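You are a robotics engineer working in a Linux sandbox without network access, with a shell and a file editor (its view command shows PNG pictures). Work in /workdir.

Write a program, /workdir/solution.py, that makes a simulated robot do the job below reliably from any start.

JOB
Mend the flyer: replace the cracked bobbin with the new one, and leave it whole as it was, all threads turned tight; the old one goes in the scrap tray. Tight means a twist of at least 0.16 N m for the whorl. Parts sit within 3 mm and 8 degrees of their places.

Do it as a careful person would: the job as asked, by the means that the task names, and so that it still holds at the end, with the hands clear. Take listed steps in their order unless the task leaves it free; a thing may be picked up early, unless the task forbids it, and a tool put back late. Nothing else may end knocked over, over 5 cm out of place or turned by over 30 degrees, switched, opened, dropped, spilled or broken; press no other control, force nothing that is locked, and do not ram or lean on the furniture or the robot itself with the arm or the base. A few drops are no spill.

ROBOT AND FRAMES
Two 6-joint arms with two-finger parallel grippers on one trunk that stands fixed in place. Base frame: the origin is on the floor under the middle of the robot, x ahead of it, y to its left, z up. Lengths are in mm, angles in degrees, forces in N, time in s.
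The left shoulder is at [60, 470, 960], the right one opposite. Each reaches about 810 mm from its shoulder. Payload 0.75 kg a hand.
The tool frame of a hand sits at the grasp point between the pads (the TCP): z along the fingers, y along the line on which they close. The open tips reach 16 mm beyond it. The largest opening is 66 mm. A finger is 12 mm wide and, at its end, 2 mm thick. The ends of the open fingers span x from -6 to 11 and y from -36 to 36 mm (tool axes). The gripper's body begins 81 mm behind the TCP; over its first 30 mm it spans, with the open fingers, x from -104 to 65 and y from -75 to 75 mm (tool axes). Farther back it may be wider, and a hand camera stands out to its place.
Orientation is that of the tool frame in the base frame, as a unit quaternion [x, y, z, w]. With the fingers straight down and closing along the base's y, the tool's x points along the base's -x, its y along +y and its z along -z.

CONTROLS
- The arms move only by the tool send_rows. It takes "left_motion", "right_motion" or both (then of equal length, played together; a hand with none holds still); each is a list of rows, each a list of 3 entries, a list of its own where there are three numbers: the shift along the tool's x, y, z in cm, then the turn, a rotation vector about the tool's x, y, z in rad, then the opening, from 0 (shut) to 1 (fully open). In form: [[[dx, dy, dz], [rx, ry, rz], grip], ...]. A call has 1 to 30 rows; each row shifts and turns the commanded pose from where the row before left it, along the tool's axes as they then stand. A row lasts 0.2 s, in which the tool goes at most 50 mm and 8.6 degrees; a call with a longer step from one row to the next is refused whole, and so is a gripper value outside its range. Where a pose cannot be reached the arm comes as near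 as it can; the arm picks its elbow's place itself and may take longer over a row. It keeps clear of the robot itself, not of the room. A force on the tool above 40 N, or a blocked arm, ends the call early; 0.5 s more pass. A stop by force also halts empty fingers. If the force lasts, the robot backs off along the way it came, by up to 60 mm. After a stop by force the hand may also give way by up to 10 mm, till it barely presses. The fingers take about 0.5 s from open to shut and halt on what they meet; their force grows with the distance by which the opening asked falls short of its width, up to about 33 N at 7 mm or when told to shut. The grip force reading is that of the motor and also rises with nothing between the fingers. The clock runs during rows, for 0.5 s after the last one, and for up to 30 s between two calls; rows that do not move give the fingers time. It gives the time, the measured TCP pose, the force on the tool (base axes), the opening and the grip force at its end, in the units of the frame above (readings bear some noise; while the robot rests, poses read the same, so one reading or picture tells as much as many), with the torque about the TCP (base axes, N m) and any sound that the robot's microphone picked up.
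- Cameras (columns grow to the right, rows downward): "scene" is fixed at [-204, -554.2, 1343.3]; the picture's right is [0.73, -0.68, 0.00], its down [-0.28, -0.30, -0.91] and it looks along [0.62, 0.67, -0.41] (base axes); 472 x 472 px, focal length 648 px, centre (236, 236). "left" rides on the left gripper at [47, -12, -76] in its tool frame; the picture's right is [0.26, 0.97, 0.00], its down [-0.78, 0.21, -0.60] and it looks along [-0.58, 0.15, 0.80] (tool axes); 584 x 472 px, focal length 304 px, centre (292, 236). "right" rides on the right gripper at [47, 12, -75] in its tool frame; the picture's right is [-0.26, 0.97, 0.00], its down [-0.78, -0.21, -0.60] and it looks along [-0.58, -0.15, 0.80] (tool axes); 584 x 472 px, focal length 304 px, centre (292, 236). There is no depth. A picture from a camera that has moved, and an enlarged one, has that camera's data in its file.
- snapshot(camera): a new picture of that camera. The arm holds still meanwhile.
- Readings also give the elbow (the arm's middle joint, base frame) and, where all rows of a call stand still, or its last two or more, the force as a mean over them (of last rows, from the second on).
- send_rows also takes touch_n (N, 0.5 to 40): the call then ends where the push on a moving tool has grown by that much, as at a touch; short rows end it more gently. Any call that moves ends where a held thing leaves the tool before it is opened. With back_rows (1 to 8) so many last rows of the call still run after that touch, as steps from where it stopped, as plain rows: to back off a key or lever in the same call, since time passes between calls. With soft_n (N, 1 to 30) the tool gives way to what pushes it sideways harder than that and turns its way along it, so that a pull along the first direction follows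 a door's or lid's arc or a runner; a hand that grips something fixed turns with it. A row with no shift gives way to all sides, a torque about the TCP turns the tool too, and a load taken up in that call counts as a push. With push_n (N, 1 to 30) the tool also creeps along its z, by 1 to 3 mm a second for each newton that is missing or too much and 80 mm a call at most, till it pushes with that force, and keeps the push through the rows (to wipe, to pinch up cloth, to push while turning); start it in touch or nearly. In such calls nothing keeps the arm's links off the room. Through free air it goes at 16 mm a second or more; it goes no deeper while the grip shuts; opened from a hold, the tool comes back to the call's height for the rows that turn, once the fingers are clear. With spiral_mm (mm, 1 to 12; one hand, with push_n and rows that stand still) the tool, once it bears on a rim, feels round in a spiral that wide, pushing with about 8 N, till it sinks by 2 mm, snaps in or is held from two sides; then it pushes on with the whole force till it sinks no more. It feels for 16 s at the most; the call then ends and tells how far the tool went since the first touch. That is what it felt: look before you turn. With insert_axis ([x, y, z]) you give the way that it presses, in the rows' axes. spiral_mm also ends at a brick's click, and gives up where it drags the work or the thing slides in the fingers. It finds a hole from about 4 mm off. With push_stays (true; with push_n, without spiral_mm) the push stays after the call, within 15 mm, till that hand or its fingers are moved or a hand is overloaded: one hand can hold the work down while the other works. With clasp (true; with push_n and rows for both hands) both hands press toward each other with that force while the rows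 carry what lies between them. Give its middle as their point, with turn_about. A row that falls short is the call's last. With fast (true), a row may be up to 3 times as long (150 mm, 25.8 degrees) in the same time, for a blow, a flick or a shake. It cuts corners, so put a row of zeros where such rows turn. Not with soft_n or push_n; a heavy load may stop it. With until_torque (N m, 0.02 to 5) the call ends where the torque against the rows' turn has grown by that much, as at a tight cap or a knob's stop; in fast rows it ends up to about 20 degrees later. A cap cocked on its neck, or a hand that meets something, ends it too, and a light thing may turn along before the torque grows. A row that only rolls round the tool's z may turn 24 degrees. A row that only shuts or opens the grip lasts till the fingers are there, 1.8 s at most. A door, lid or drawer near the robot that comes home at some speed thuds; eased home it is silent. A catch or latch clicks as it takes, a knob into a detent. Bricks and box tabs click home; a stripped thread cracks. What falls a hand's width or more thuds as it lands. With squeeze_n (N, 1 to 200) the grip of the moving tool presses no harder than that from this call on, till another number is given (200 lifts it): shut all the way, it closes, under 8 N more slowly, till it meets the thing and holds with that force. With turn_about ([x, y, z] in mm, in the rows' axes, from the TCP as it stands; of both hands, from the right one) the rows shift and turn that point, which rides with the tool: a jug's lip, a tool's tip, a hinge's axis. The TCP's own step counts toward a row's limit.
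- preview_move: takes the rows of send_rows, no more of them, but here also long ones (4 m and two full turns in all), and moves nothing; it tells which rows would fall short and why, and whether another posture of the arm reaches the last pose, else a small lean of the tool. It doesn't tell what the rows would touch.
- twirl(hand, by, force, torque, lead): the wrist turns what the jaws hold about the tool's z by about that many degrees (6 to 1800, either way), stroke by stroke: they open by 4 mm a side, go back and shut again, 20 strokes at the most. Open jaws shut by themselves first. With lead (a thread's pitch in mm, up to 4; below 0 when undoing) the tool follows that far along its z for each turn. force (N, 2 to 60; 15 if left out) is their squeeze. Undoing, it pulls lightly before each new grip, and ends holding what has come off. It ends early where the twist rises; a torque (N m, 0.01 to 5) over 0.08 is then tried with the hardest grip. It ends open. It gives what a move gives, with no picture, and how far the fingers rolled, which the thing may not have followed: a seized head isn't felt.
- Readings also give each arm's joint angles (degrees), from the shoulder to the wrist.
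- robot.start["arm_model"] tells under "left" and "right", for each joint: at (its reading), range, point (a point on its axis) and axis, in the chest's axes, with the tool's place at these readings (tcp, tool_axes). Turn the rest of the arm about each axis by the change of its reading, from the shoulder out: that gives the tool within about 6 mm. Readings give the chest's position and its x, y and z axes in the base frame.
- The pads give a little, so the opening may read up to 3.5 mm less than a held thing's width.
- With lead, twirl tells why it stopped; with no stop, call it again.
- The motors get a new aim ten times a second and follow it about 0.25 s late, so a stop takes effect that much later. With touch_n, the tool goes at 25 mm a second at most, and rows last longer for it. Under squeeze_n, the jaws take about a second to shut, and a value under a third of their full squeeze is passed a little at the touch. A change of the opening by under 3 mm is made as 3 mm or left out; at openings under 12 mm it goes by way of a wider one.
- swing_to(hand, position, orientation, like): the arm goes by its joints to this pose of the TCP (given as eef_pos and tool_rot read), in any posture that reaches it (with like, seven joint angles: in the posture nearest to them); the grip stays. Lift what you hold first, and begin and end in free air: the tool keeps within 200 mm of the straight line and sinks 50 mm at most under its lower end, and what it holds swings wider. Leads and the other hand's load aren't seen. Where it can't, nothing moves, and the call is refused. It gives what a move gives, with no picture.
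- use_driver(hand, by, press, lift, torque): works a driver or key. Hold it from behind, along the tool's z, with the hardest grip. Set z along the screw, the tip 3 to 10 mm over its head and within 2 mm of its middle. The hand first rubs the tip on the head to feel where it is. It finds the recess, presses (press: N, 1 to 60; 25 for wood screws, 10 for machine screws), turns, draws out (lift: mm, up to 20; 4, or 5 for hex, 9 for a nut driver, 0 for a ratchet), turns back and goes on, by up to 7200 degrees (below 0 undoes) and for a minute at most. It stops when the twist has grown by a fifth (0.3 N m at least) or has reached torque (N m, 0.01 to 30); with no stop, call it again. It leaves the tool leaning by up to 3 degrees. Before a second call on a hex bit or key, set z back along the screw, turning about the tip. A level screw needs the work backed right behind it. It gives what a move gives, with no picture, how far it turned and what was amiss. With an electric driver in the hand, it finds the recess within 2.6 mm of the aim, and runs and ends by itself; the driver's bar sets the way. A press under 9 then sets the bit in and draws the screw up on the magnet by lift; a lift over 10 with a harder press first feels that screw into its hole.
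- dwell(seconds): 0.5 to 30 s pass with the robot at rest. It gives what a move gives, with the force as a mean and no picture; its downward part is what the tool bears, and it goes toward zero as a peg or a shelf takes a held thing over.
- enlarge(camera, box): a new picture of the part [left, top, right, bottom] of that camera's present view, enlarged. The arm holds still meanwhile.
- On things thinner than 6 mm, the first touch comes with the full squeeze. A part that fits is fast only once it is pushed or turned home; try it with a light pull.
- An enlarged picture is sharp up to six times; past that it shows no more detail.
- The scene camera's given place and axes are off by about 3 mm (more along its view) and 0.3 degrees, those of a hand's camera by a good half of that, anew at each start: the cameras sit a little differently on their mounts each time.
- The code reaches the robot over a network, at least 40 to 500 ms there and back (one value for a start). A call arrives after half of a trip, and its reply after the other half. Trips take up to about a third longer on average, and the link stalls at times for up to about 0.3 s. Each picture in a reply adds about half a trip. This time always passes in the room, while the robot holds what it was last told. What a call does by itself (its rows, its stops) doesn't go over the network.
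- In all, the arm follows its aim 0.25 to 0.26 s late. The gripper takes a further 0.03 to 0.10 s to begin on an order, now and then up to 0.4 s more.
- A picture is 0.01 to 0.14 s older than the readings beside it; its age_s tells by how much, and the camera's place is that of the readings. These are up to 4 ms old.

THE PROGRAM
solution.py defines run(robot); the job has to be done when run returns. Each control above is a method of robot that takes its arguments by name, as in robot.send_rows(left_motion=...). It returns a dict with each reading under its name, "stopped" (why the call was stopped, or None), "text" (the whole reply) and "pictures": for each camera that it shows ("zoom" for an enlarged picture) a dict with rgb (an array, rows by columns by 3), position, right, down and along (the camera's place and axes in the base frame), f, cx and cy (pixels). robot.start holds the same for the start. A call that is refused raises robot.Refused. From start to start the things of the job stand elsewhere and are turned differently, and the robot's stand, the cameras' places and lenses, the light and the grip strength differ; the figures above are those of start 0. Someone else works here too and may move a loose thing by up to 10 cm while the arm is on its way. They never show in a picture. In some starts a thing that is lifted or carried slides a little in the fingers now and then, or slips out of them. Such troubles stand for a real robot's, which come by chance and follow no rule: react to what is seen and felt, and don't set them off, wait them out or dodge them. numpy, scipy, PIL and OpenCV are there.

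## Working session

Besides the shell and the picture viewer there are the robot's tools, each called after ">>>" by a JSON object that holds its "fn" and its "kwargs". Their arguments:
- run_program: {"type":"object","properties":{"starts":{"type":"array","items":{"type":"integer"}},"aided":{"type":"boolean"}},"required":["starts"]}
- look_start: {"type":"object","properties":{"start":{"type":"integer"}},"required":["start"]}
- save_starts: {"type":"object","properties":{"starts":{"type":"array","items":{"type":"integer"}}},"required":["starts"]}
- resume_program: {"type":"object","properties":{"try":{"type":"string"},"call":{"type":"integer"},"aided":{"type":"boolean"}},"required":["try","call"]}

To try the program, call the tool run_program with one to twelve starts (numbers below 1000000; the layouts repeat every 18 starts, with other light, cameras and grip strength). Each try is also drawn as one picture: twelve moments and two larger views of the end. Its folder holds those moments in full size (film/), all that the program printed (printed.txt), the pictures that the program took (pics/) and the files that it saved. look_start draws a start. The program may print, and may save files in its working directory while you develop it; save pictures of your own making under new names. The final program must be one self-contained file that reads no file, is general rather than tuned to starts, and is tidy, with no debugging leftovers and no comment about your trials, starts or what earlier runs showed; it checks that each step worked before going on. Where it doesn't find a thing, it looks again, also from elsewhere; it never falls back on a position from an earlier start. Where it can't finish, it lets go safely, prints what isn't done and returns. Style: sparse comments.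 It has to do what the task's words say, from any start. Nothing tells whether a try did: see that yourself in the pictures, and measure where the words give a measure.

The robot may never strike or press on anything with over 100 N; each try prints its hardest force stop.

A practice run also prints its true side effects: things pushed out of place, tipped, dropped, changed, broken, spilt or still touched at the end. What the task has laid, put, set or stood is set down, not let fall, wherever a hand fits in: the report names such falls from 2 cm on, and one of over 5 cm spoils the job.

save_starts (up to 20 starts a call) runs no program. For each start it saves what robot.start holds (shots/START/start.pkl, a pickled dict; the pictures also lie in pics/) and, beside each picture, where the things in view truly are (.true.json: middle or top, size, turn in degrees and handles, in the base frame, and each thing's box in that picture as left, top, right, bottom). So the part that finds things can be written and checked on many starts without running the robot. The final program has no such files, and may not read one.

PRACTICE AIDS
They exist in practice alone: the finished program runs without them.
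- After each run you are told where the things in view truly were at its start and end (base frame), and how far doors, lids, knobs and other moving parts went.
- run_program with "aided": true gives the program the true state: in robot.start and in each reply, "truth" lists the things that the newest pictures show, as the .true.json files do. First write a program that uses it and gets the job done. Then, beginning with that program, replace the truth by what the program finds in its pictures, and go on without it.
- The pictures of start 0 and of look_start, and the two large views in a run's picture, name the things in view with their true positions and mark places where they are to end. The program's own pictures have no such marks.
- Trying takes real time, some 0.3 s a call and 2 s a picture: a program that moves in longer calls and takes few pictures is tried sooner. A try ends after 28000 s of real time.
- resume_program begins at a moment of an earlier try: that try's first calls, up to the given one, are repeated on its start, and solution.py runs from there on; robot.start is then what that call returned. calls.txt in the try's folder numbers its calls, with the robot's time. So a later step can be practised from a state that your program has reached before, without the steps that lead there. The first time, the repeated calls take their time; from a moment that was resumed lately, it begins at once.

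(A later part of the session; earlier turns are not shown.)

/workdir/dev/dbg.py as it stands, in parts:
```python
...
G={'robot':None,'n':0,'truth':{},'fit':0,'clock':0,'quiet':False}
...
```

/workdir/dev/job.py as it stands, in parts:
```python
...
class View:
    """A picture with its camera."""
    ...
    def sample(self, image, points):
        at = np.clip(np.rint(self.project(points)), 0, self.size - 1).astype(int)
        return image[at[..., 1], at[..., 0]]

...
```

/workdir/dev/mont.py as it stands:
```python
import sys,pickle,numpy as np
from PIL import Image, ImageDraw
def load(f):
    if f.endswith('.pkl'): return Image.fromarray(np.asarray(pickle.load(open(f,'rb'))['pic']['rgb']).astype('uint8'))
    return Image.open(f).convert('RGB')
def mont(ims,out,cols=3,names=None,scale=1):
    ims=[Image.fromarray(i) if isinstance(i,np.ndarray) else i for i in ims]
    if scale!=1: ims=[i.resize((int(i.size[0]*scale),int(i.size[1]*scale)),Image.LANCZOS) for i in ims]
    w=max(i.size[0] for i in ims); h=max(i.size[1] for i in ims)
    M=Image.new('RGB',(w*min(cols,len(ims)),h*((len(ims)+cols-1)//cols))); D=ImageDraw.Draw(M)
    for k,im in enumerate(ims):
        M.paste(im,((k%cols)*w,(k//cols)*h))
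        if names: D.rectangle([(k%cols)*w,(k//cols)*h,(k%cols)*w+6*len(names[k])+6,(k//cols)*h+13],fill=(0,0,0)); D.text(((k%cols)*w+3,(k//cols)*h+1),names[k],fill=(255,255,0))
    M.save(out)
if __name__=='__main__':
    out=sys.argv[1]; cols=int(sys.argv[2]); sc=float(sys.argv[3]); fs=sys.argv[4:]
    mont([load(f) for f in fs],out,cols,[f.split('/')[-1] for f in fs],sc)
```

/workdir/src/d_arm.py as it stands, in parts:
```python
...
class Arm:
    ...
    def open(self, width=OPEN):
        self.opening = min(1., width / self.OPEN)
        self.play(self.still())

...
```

View /workdir/pics/m2.png

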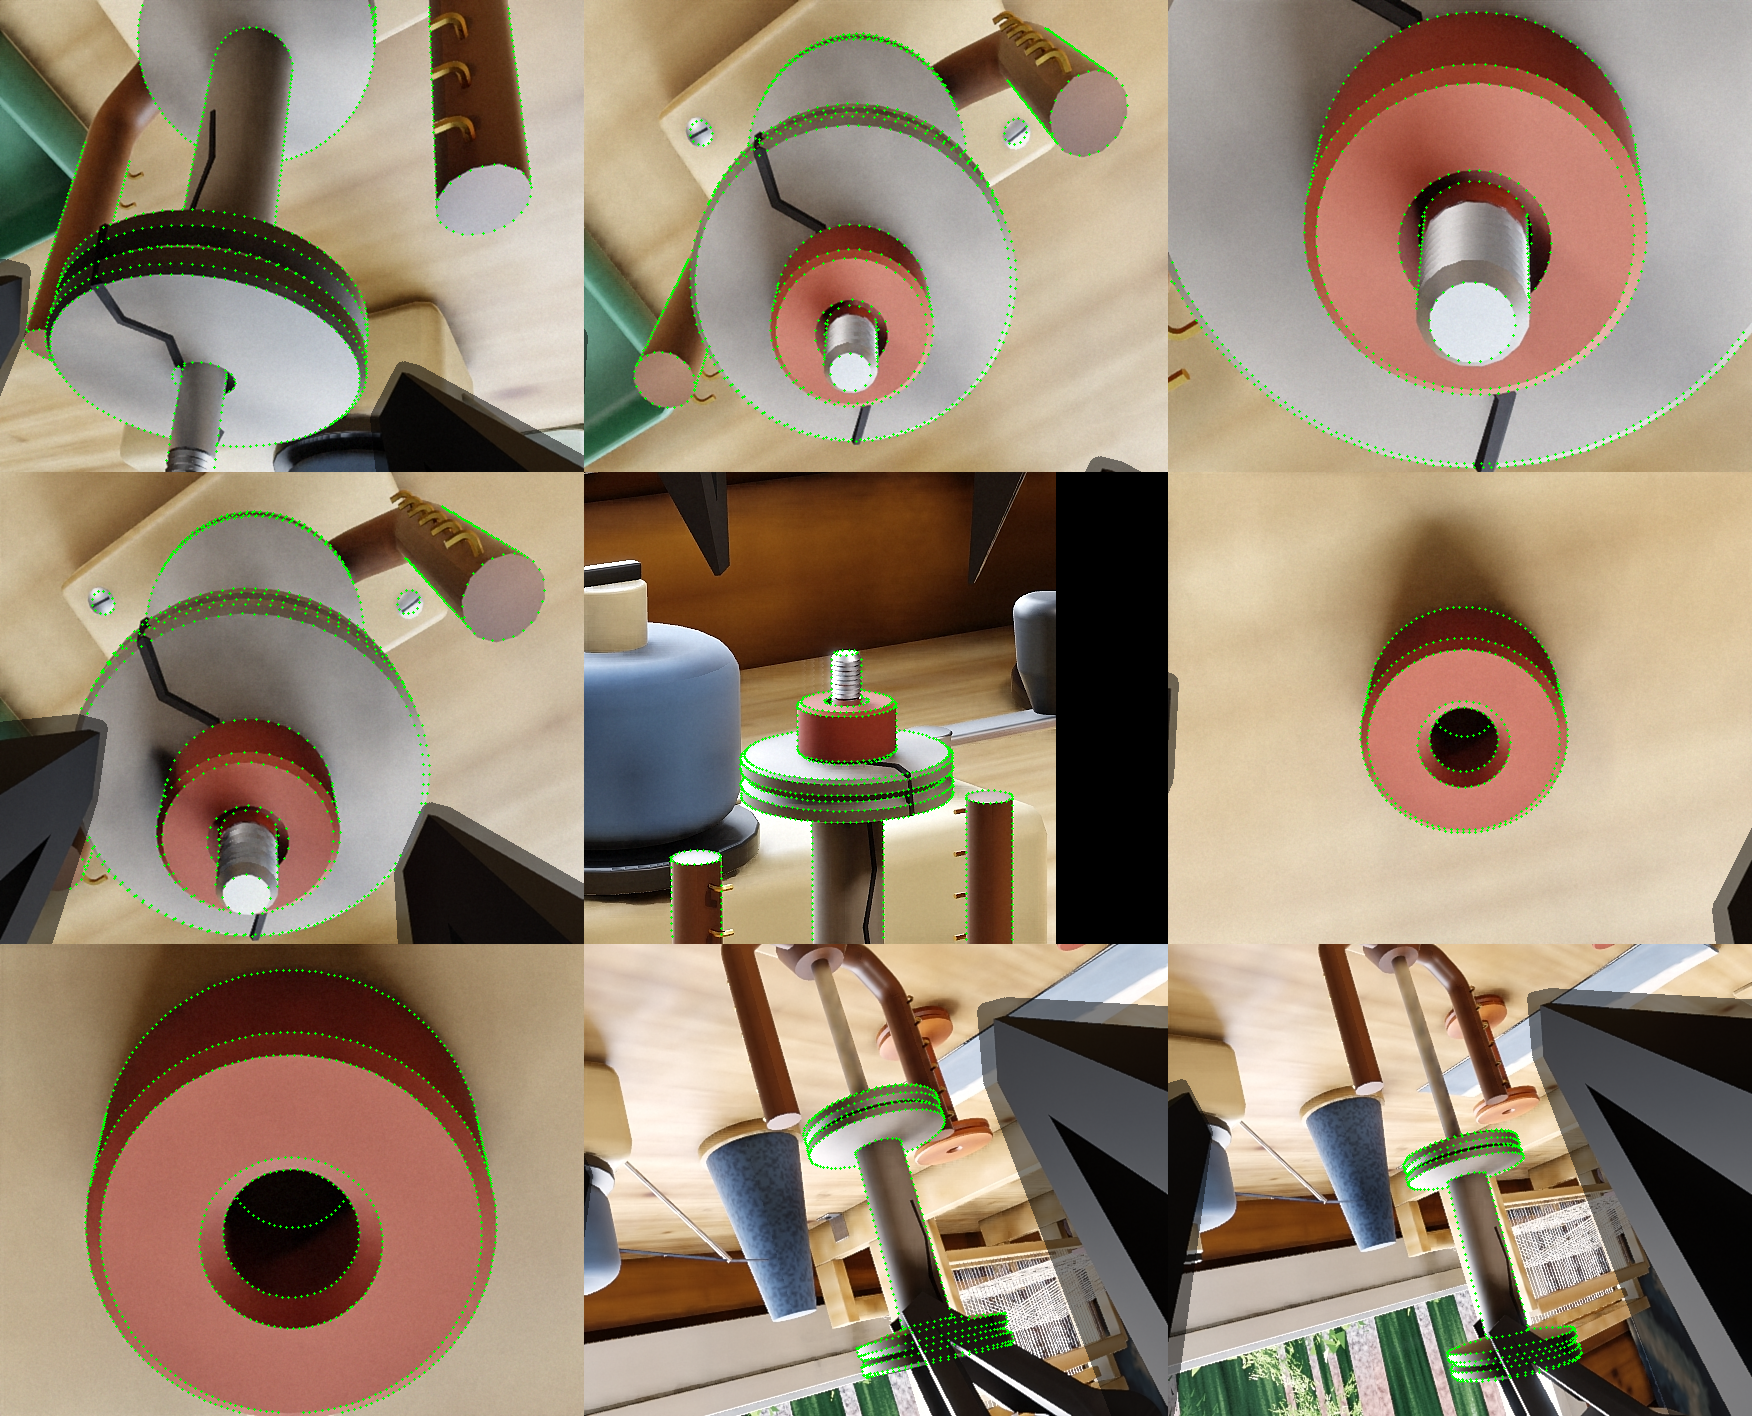

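>>> {"fn": "save_starts", "kwargs": {"starts": [18,19,20,21,22,23,24,25,26,27,28,29,30,31,32,33,34,35]}}

```text
shots/18: start.pkl, pics/000_scene.true.json, pics/000_right.true.json, pics/000_left.true.json
shots/19: start.pkl, pics/000_scene.true.json, pics/000_right.true.json, pics/000_left.true.json
shots/20: start.pkl, pics/000_scene.true.json, pics/000_right.true.json, pics/000_left.true.json
shots/21: start.pkl, pics/000_scene.true.json, pics/000_right.true.json, pics/000_left.true.json
shots/22: start.pkl, pics/000_scene.true.json, pics/000_right.true.json, pics/000_left.true.json
shots/23: start.pkl, pics/000_scene.true.json, pics/000_right.true.json, pics/000_left.true.json
shots/24: start.pkl, pics/000_scene.true.json, pics/000_right.true.json, pics/000_left.true.json
shots/25: start.pkl, pics/000_scene.true.json, pics/000_right.true.json, pics/000_left.true.json
shots/26: start.pkl, pics/000_scene.true.json, pics/000_right.true.json, pics/000_left.true.json
shots/27: start.pkl, pics/000_scene.true.json, pics/000_right.true.json, pics/000_left.true.json
shots/28: start.pkl, pics/000_scene.true.json, pics/000_right.true.json, pics/000_left.true.json
shots/29: start.pkl, pics/000_scene.true.json, pics/000_right.true.json, pics/000_left.true.json
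shots/30: start.pkl, pics/000_scene.true.json, pics/000_right.true.json, pics/000_left.true.json
shots/31: start.pkl, pics/000_scene.true.json, pics/000_right.true.json, pics/000_left.true.json
shots/32: start.pkl, pics/000_scene.true.json, pics/000_right.true.json, pics/000_left.true.json
shots/33: start.pkl, pics/000_scene.true.json, pics/000_right.true.json, pics/000_left.true.json
shots/34: start.pkl, pics/000_scene.true.json, pics/000_right.true.json, pics/000_left.true.json
shots/35: start.pkl, pics/000_scene.true.json, pics/000_right.true.json, pics/000_left.true.json
```

```bash
cd /workdir; python3 dev/mont.py pics/m.png 6 .66 $(for i in $(seq 18 35); do ls shots/$i/pics/*scene.png; done)
```

```text
(no output)
```

View /workdir/pics/m.png

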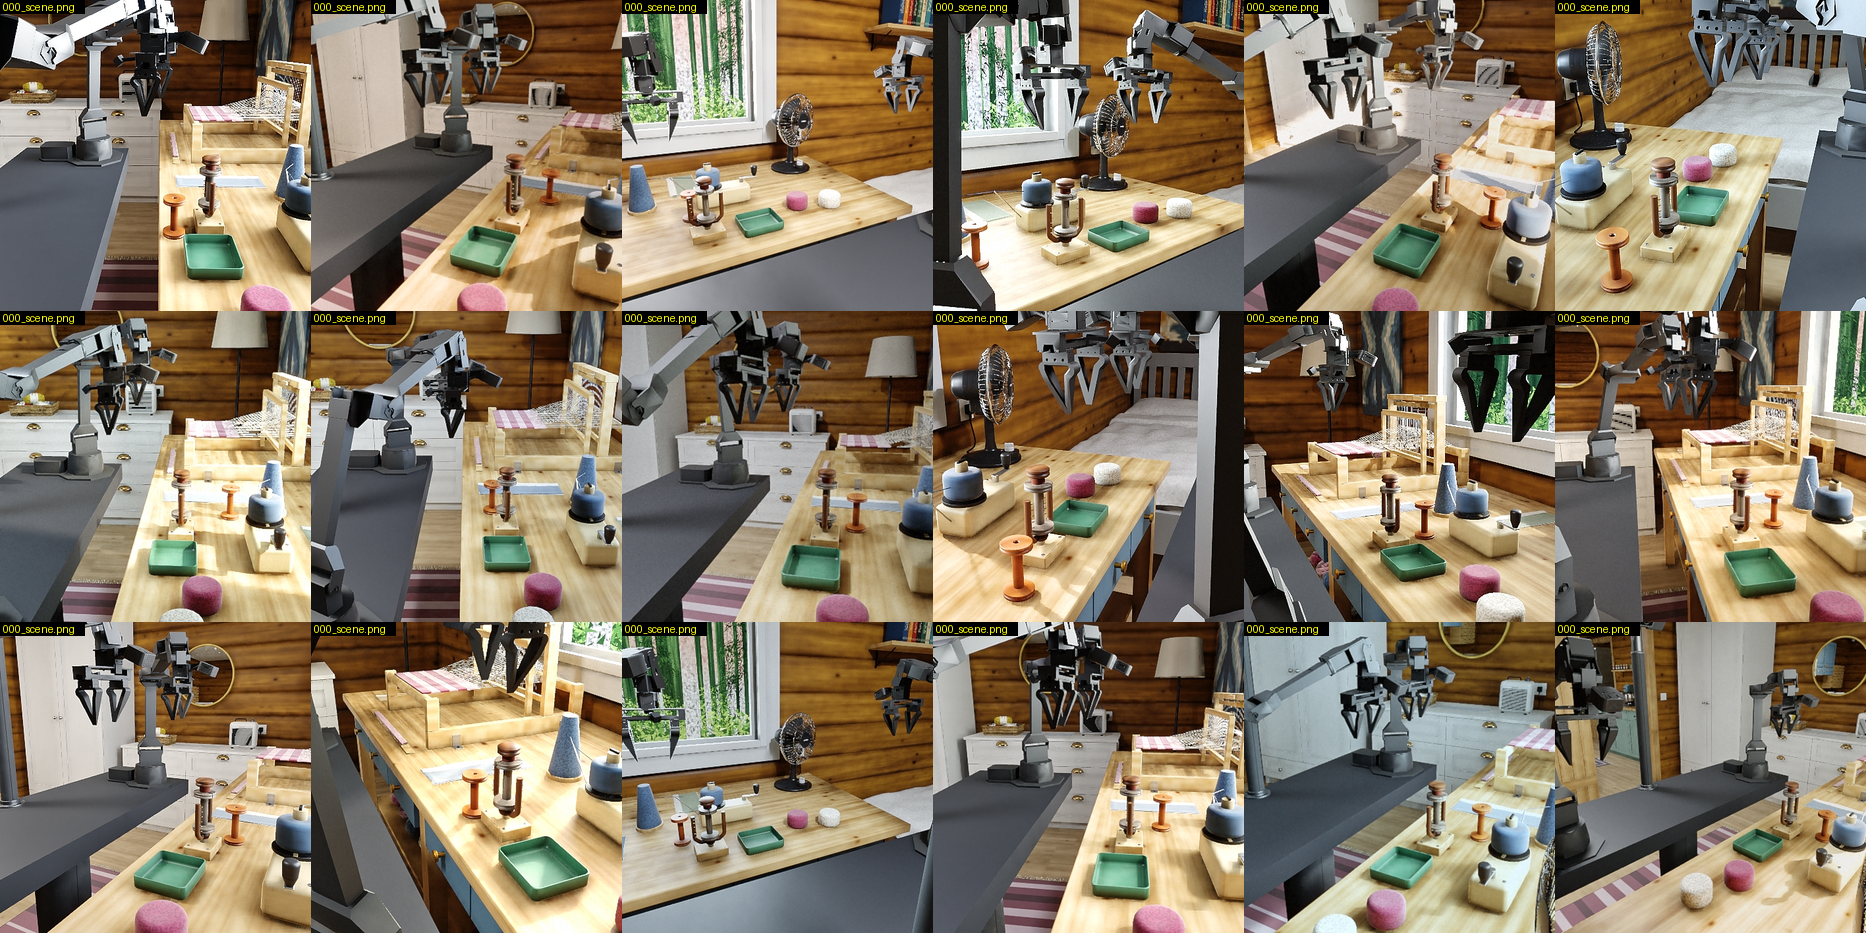

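```bash
cd /workdir/dev; cat > c1.py <<'E'
from dbg import *
import json,glob
import matplotlib; matplotlib.use('Agg')
E
python3 c1.py 2>&1 | tail -1; cat > c1.py <<'E'
from dbg import *
import json,glob
G['quiet']=True
def truths(s):
    T={}
    for f in glob.glob(f'../shots/{s}/pics/*.true.json'):
        for t in json.load(open(f))['things']: T[t['name']]=t
    return T
if __name__=='__main__':
  rng=np.random.default_rng(0)
  for s in range(36):
    d=pickle.load(open(f'../shots/{s}/start.pkl','rb')); T=truths(s); v=View(d['pictures']['scene'])
    hsv=cv2.cvtColor(np.float32(v.rgb)/255,cv2.COLOR_RGB2HSV); hsv[...,0]=(hsv[...,0]+60)%360-60
    F=np.array(T['cracked bobbin']['centre']); out=[]
    for name,c,sp in(('new',T['new bobbin']['centre']+np.array([0,0,45]),(10,10,2)),('core',T['new bobbin']['centre'],(2,2,10)),('whorl',T['whorl']['centre'],(7,7,3)),('collar',F+[0,0,55],(3,3,1)),('tray',F+[-15,-165,-95],(20,20,3)),('table',F+[50,0,-108],(70,170,0))):
        x=v.sample(hsv,np.array(c)+rng.normal(size=(300,3))*sp); out.append('%s %4.0f %.2f %.2f'%(name,*np.median(x,0)))
    print(s,' | '.join(out))
E
python3 c1.py
```

```text
ModuleNotFoundError: No module named 'matplotlib'
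0 new   29 0.28 0.89 | core   27 0.84 0.62 | whorl   27 0.46 0.58 | collar   11 0.78 0.33 | tray  156 0.18 0.77 | table   44 0.22 0.76
1 new   31 0.68 0.95 | core   19 0.45 0.68 | whorl   26 0.53 0.60 | collar   10 0.86 0.15 | tray  148 0.31 0.83 | table   41 0.35 0.92
2 new   33 0.40 1.00 | core   24 0.82 0.68 | whorl   27 0.45 0.73 | collar   15 0.60 0.56 | tray  152 0.34 0.71 | table   41 0.35 0.84
3 new   16 0.02 1.00 | core   18 0.85 0.48 | whorl   15 0.50 0.31 | collar    7 0.86 0.15 | tray  157 0.35 0.64 | table   34 0.24 0.79
4 new   28 0.51 0.94 | core   21 0.87 0.58 | whorl   24 0.49 0.72 | collar   11 0.69 0.45 | tray  145 0.27 0.77 | table   35 0.34 0.89
5 new   27 0.65 0.87 | core   20 0.90 0.55 | whorl   23 0.55 0.58 | collar   10 0.87 0.15 | tray  142 0.29 0.72 | table   35 0.40 0.84
6 new   28 0.59 0.89 | core   21 0.86 0.62 | whorl   24 0.57 0.59 | collar   15 0.83 0.22 | tray  146 0.34 0.68 | table   37 0.41 0.83
7 new   28 0.52 0.87 | core   19 0.89 0.53 | whorl   22 0.49 0.59 | collar    9 0.76 0.34 | tray  147 0.26 0.68 | table   34 0.38 0.79
8 new   26 0.55 0.91 | core   20 0.87 0.55 | whorl   22 0.52 0.54 | collar    7 0.81 0.18 | tray  152 0.33 0.73 | table   37 0.36 0.84
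9 new   28 0.59 0.85 | core   28 0.61 0.85 | whorl   26 0.45 0.69 | collar   17 0.48 0.67 | tray  157 0.35 0.72 | table   39 0.36 0.79
10 new   33 0.45 0.98 | core   26 0.81 0.74 | whorl   29 0.48 0.72 | collar   15 0.53 0.71 | tray  150 0.29 0.85 | table   42 0.33 0.90
11 new   25 0.56 0.73 | core   25 0.82 0.63 | whorl   24 0.58 0.47 | collar   11 0.55 0.53 | tray  161 0.38 0.73 | table   45 0.30 0.73
12 new   34 0.40 0.93 | core   34 0.66 0.87 | whorl   31 0.33 0.80 | collar   11 0.40 0.76 | tray  164 0.39 0.74 | table   47 0.27 0.84
13 new   33 0.50 0.98 | core   26 0.88 0.76 | whorl   29 0.51 0.78 | collar   15 0.64 0.64 | tray  143 0.32 0.79 | table   42 0.36 0.91
14 new   26 0.59 0.78 | core   17 0.89 0.46 | whorl   23 0.52 0.56 | collar    7 0.83 0.10 | tray  149 0.36 0.67 | table   38 0.44 0.62
15 new   31 0.50 0.89 | core   25 0.87 0.65 | whorl   26 0.55 0.62 | collar   10 0.84 0.27 | tray  151 0.39 0.63 | table   40 0.39 0.71
16 new   30 0.51 0.94 | core   31 0.52 0.86 | whorl   27 0.46 0.69 | collar   13 0.53 0.65 | tray  144 0.29 0.76 | table   38 0.36 0.89
17 new   31 0.40 1.00 | core   25 0.86 0.80 | whorl   30 0.48 0.90 | collar   16 0.49 0.87 | tray  142 0.27 0.80 | table   37 0.32 0.96
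18 new   30 0.64 0.94 | core   25 0.73 0.76 | whorl   24 0.45 0.68 | collar    8 0.60 0.46 | tray  154 0.37 0.75 | table   39 0.35 0.85
19 new   20 0.79 0.55 | core   16 0.87 0.47 | whorl   20 0.69 0.32 | collar   18 0.71 0.20 | tray  126 0.22 0.77 | table   35 0.46 0.72
20 new   16 0.12 1.00 | core   27 0.75 0.41 | whorl   21 0.44 0.61 | collar    8 0.79 0.25 | tray  149 0.31 0.69 | table   36 0.26 0.82
21 new   22 0.67 0.59 | core   20 0.85 0.56 | whorl   20 0.62 0.33 | collar   42 0.06 0.69 | tray  150 0.32 0.68 | table   42 0.24 0.80
22 new   28 0.41 0.91 | core   15 0.94 0.44 | whorl   26 0.56 0.67 | collar   15 0.65 0.67 | tray  148 0.40 0.52 | table   36 0.44 0.63
23 new   32 0.50 0.86 | core   18 0.87 0.39 | whorl   30 0.40 0.71 | collar   21 0.47 0.27 | tray  161 0.41 0.70 | table   44 0.33 0.75
24 new   34 0.38 0.99 | core   30 0.76 0.88 | whorl   30 0.53 0.82 | collar   13 0.81 0.38 | tray  145 0.26 0.89 | table   44 0.30 0.90
25 new   27 0.58 0.74 | core   22 0.87 0.56 | whorl   22 0.49 0.51 | collar    6 0.80 0.17 | tray  155 0.36 0.69 | table   42 0.32 0.75
26 new   28 0.60 0.70 | core   19 0.87 0.43 | whorl   24 0.53 0.48 | collar    8 0.84 0.13 | tray  153 0.37 0.61 | table   39 0.40 0.64
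27 new   30 0.49 0.98 | core   22 0.83 0.70 | whorl   27 0.51 0.76 | collar   11 0.64 0.45 | tray  151 0.41 0.59 | table   36 0.36 0.79
28 new   27 0.46 0.91 | core   13 0.93 0.33 | whorl   24 0.53 0.57 | collar    7 0.87 0.17 | tray  146 0.40 0.54 | table   39 0.42 0.66
29 new   25 0.66 0.78 | core   20 0.90 0.64 | whorl   22 0.74 0.46 | collar    9 0.87 0.26 | tray  140 0.35 0.64 | table   38 0.39 0.85
30 new   25 0.62 0.73 | core   21 0.87 0.55 | whorl   21 0.64 0.40 | collar   12 0.70 0.27 | tray  150 0.32 0.71 | table   38 0.36 0.82
31 new   34 0.49 1.00 | core   19 0.89 0.62 | whorl   22 0.59 0.43 | collar    8 0.87 0.16 | tray  138 0.21 0.83 | table   39 0.35 0.90
32 new   17 0.13 0.89 | core   21 0.86 0.50 | whorl   18 0.36 0.41 | collar    4 0.68 0.13 | tray  164 0.24 0.66 | table   42 0.15 0.72
33 new   28 0.60 0.80 | core   25 0.78 0.75 | whorl   22 0.65 0.40 | collar   14 0.58 0.36 | tray  150 0.31 0.79 | table   39 0.34 0.89
34 new   36 0.47 0.83 | core   24 0.85 0.52 | whorl   31 0.43 0.62 | collar   24 0.60 0.39 | tray  161 0.39 0.73 | table   53 0.28 0.76
35 new   28 0.67 0.75 | core   19 0.91 0.42 | whorl   26 0.52 0.53 | collar   13 0.85 0.22 | tray  147 0.39 0.56 | table   40 0.42 0.66
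```

```bash
cd /workdir; ls; ls src dev runs; cat src/a_geometry.py src/b_shapes.py
```

```text
dev
pics
runs
shots
solution.py
src
start0
dev:
__pycache__
arm.py
ba.py
ba2.py
build.py
c1.py
dbg.py
f1.py
f2.py
f3.py
f4.py
job.py
kin.py
models.py
mont.py
mot.py
poses006.pkl
prof.py
t1.py
vis.py

runs:
002_start1
003_start3
004_start3
005_start3
006_start3
007_start3
008_start3
009_start11
009_start2
009_start3
010_start3
011_start3
012_start3
013_start3
014_start3

src:
a_geometry.py
b_shapes.py
c_vision.py
d_arm.py
"""Mend the flyer: swap the cracked bobbin for the new one and screw the whorl back on."""
from collections import namedtuple

import cv2
import numpy as np
from scipy.spatial.transform import Rotation

UP = np.array([0., 0., 1.])


class Trouble(Exception):
    """The job cannot go on."""


# ---------------------------------------------------------------- geometry

def unit(v):
    v = np.asarray(v, float)
    return v / np.linalg.norm(v, axis=-1, keepdims=True)


def turn(vector):
    return Rotation.from_rotvec(vector).as_matrix()


def rotvec(R):
    return Rotation.from_matrix(R).as_rotvec()


def spin(degrees):
    return turn(np.radians(degrees) * UP)


def between(a, b):
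    """The least rotation that takes direction a to direction b."""
    axis = np.cross(a, b)
    return turn(unit(axis + 1e-12) * np.arctan2(np.linalg.norm(axis), np.dot(a, b)))


def angle(a, b):
    return np.degrees(np.arccos(np.clip(np.dot(a, b), -1, 1)))


def flat(v):
    return np.linalg.norm(np.asarray(v)[..., :2], axis=-1)


class Pose:
    def __init__(self, p=(0, 0, 0), R=np.eye(3)):
        self.p, self.R = np.array(p, float), np.array(R, float)

    def __call__(self, points):
        return np.asarray(points, float) @ self.R.T + self.p

    def __matmul__(self, other):
        return Pose(self(other.p), self.R @ other.R)

    @property
    def axis(self):
        return self.R[:, 2]

    def inverse(self):
        return Pose(-self.p @ self.R, self.R.T)

    def moved(self, by):
        return Pose(self.p + by, self.R)

    def raised(self, by):
        return self.moved(by * self.axis)

    def towards(self, other, share):
        return Pose(self.p + share * (other.p - self.p), turn(share * rotvec(other.R @ self.R.T)) @ self.R)


class Lathe:
    """A turned solid, given by (radius, height, whether that corner shows as an edge)."""

    def __init__(self, profile, at=(0, 0, 0)):
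        self.profile, self.at = np.array(profile, float), np.array(at, float)

    def moved(self, by):
        return Lathe(self.profile, self.at + by)

    def corners(self):
        a = np.linspace(0, 2 * np.pi, 16, endpoint=False)
        return np.vstack([np.c_[r * np.cos(a), r * np.sin(a), z + 0 * a] for r, z, _ in self.profile]) + self.at

    def outline(self, eye, gap):
        eye = eye - self.at
        points, tangents = [], []
        for k, (r, z, edge) in enumerate(self.profile):
            if edge and r > 0:
                a = np.linspace(0, 2 * np.pi, max(10, int(2 * np.pi * r / gap)), endpoint=False) + k
                points.append(np.c_[r * np.cos(a), r * np.sin(a), z + 0 * a])
                tangents.append(np.c_[-np.sin(a), np.cos(a), 0 * a])
        for (r0, z0, _), (r1, z1, _) in zip(self.profile, self.profile[1:]):
            if z1 - z0 < 1:
                continue
            cosine = (r0 + (r1 - r0) / (z1 - z0) * (eye[2] - z0)) / max(flat(eye), 1e-6)
            if abs(cosine) < .95:
                for a in np.arctan2(eye[1], eye[0]) + np.array([1, -1]) * np.arccos(cosine):
                    out = np.array([np.cos(a), np.sin(a), 0])
                    line = Wire([(r0 * out + z0 * UP, r1 * out + z1 * UP)]).outline(eye, gap)
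                    points.append(line[0])
                    tangents.append(line[1])
        return np.vstack(points) + self.at, np.vstack(tangents)

    def hides(self, eye, points):
        o, d = eye - self.at, points - eye
        end = 1 - .8 / np.linalg.norm(d, axis=1)
        hit = np.zeros(len(d), bool)
        with np.errstate(all='ignore'):
            for (r0, z0, _), (r1, z1, _) in zip(self.profile, self.profile[1:]):
                if abs(z1 - z0) < 1e-3:
                    t = (z0 - o[2]) / d[:, 2]
                    r = flat(o + t[:, None] * d)
                    hit |= (t > 0) & (t < end) & (r > min(r0, r1)) & (r < max(r0, r1) - .05)
                    continue
                slope = (r1 - r0) / (z1 - z0)
                g = r0 - .05 + slope * (o[2] - z0)
                a = flat(d) ** 2 - (slope * d[:, 2]) ** 2
                b = d[:, :2] @ o[:2] - g * slope * d[:, 2]
                root = np.sqrt(b * b - a * (o[:2] @ o[:2] - g * g))
                for t in ((-b - root) / a, (-b + root) / a):
                    z = o[2] + t * d[:, 2]
                    hit |= (t > 0) & (t < end) & (z >= min(z0, z1)) & (z <= max(z0, z1))
        return hit


class Wire:
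    """Straight edges, given by their ends."""

    def __init__(self, edges):
        self.edges = np.array(edges, float)

    def corners(self):
        return self.edges.reshape(-1, 3)

    def outline(self, eye, gap):
        points, tangents = [], []
        for a, b in self.edges:
            n = max(1, int(np.linalg.norm(b - a) / gap))
            points.append(a + (np.arange(n)[:, None] + .5) / n * (b - a))
            tangents.append(np.tile(unit(b - a), (n, 1)))
        return np.vstack(points), np.vstack(tangents)

    def hides(self, eye, points):
        return np.zeros(len(points), bool)


def corners(shape):
    return np.vstack([solid.corners() for solid in shape])


# ---------------------------------------------------------------- shapes (mm)

HALF_BOBBIN = [(4.2, 1.5, 1), (5.7, 0, 1), (27, 0, 1), (28, 1, 1), (28, 4, 1), (26, 6, 1), (28, 8, 1), (28, 11, 1),
               (9.5, 14, 1)]
BOBBIN = Lathe(HALF_BOBBIN + [(r, 100 - z, edge) for r, z, edge in HALF_BOBBIN[::-1]] + [(4.2, 1.5, 0)])
COLLAR = Lathe([(4.3, 0, 1), (12.5, 0, 0), (13, .3, 1), (13, 13.7, 1), (12.5, 14, 0), (4.3, 14, 1), (4.3, 0, 0)])
WHORL = Lathe([(0, 0, 0), (19, 0, 1), (23, 2.4, 1), (23, 5.4, 1), (20.3, 7.9, 1), (23, 10.4, 1), (23, 14.4, 1),
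               (18.4, 18, 0), (0, 20, 0)])

# The flyer's frame has its origin where the bobbin sits and its arms along y.
FLYER = [Lathe([(0, 0, 0), (6.5, 0, 0), (6.5, 66, 1), (0, 66, 0)], (0, side * 47, 16)) for side in (-1, 1)]
TIP = 16.


def finger_edges(width):
    edges = []
    for side in (-1, 1):
        inner, outer = (-1.1, side * width / 2, 15.4), (8.4, side * width / 2, 15.4)
        edges += [(inner, outer), (inner, (-21.2, side * (width / 2 + 5.5), -40)),
                  ((8.4, side * (width / 2 + 3), 15.4), (15.6, side * (width / 2 + 18.3), -20))]
    return Wire(edges)


def finger_hull(width, side):
    return np.array([(x, side * (width / 2 + y), z) for z, xs, thick in ((16.5, (-2, 9), 3), (-60, (-26, 23), 40))
                     for x in xs for y in (0, thick)])
```

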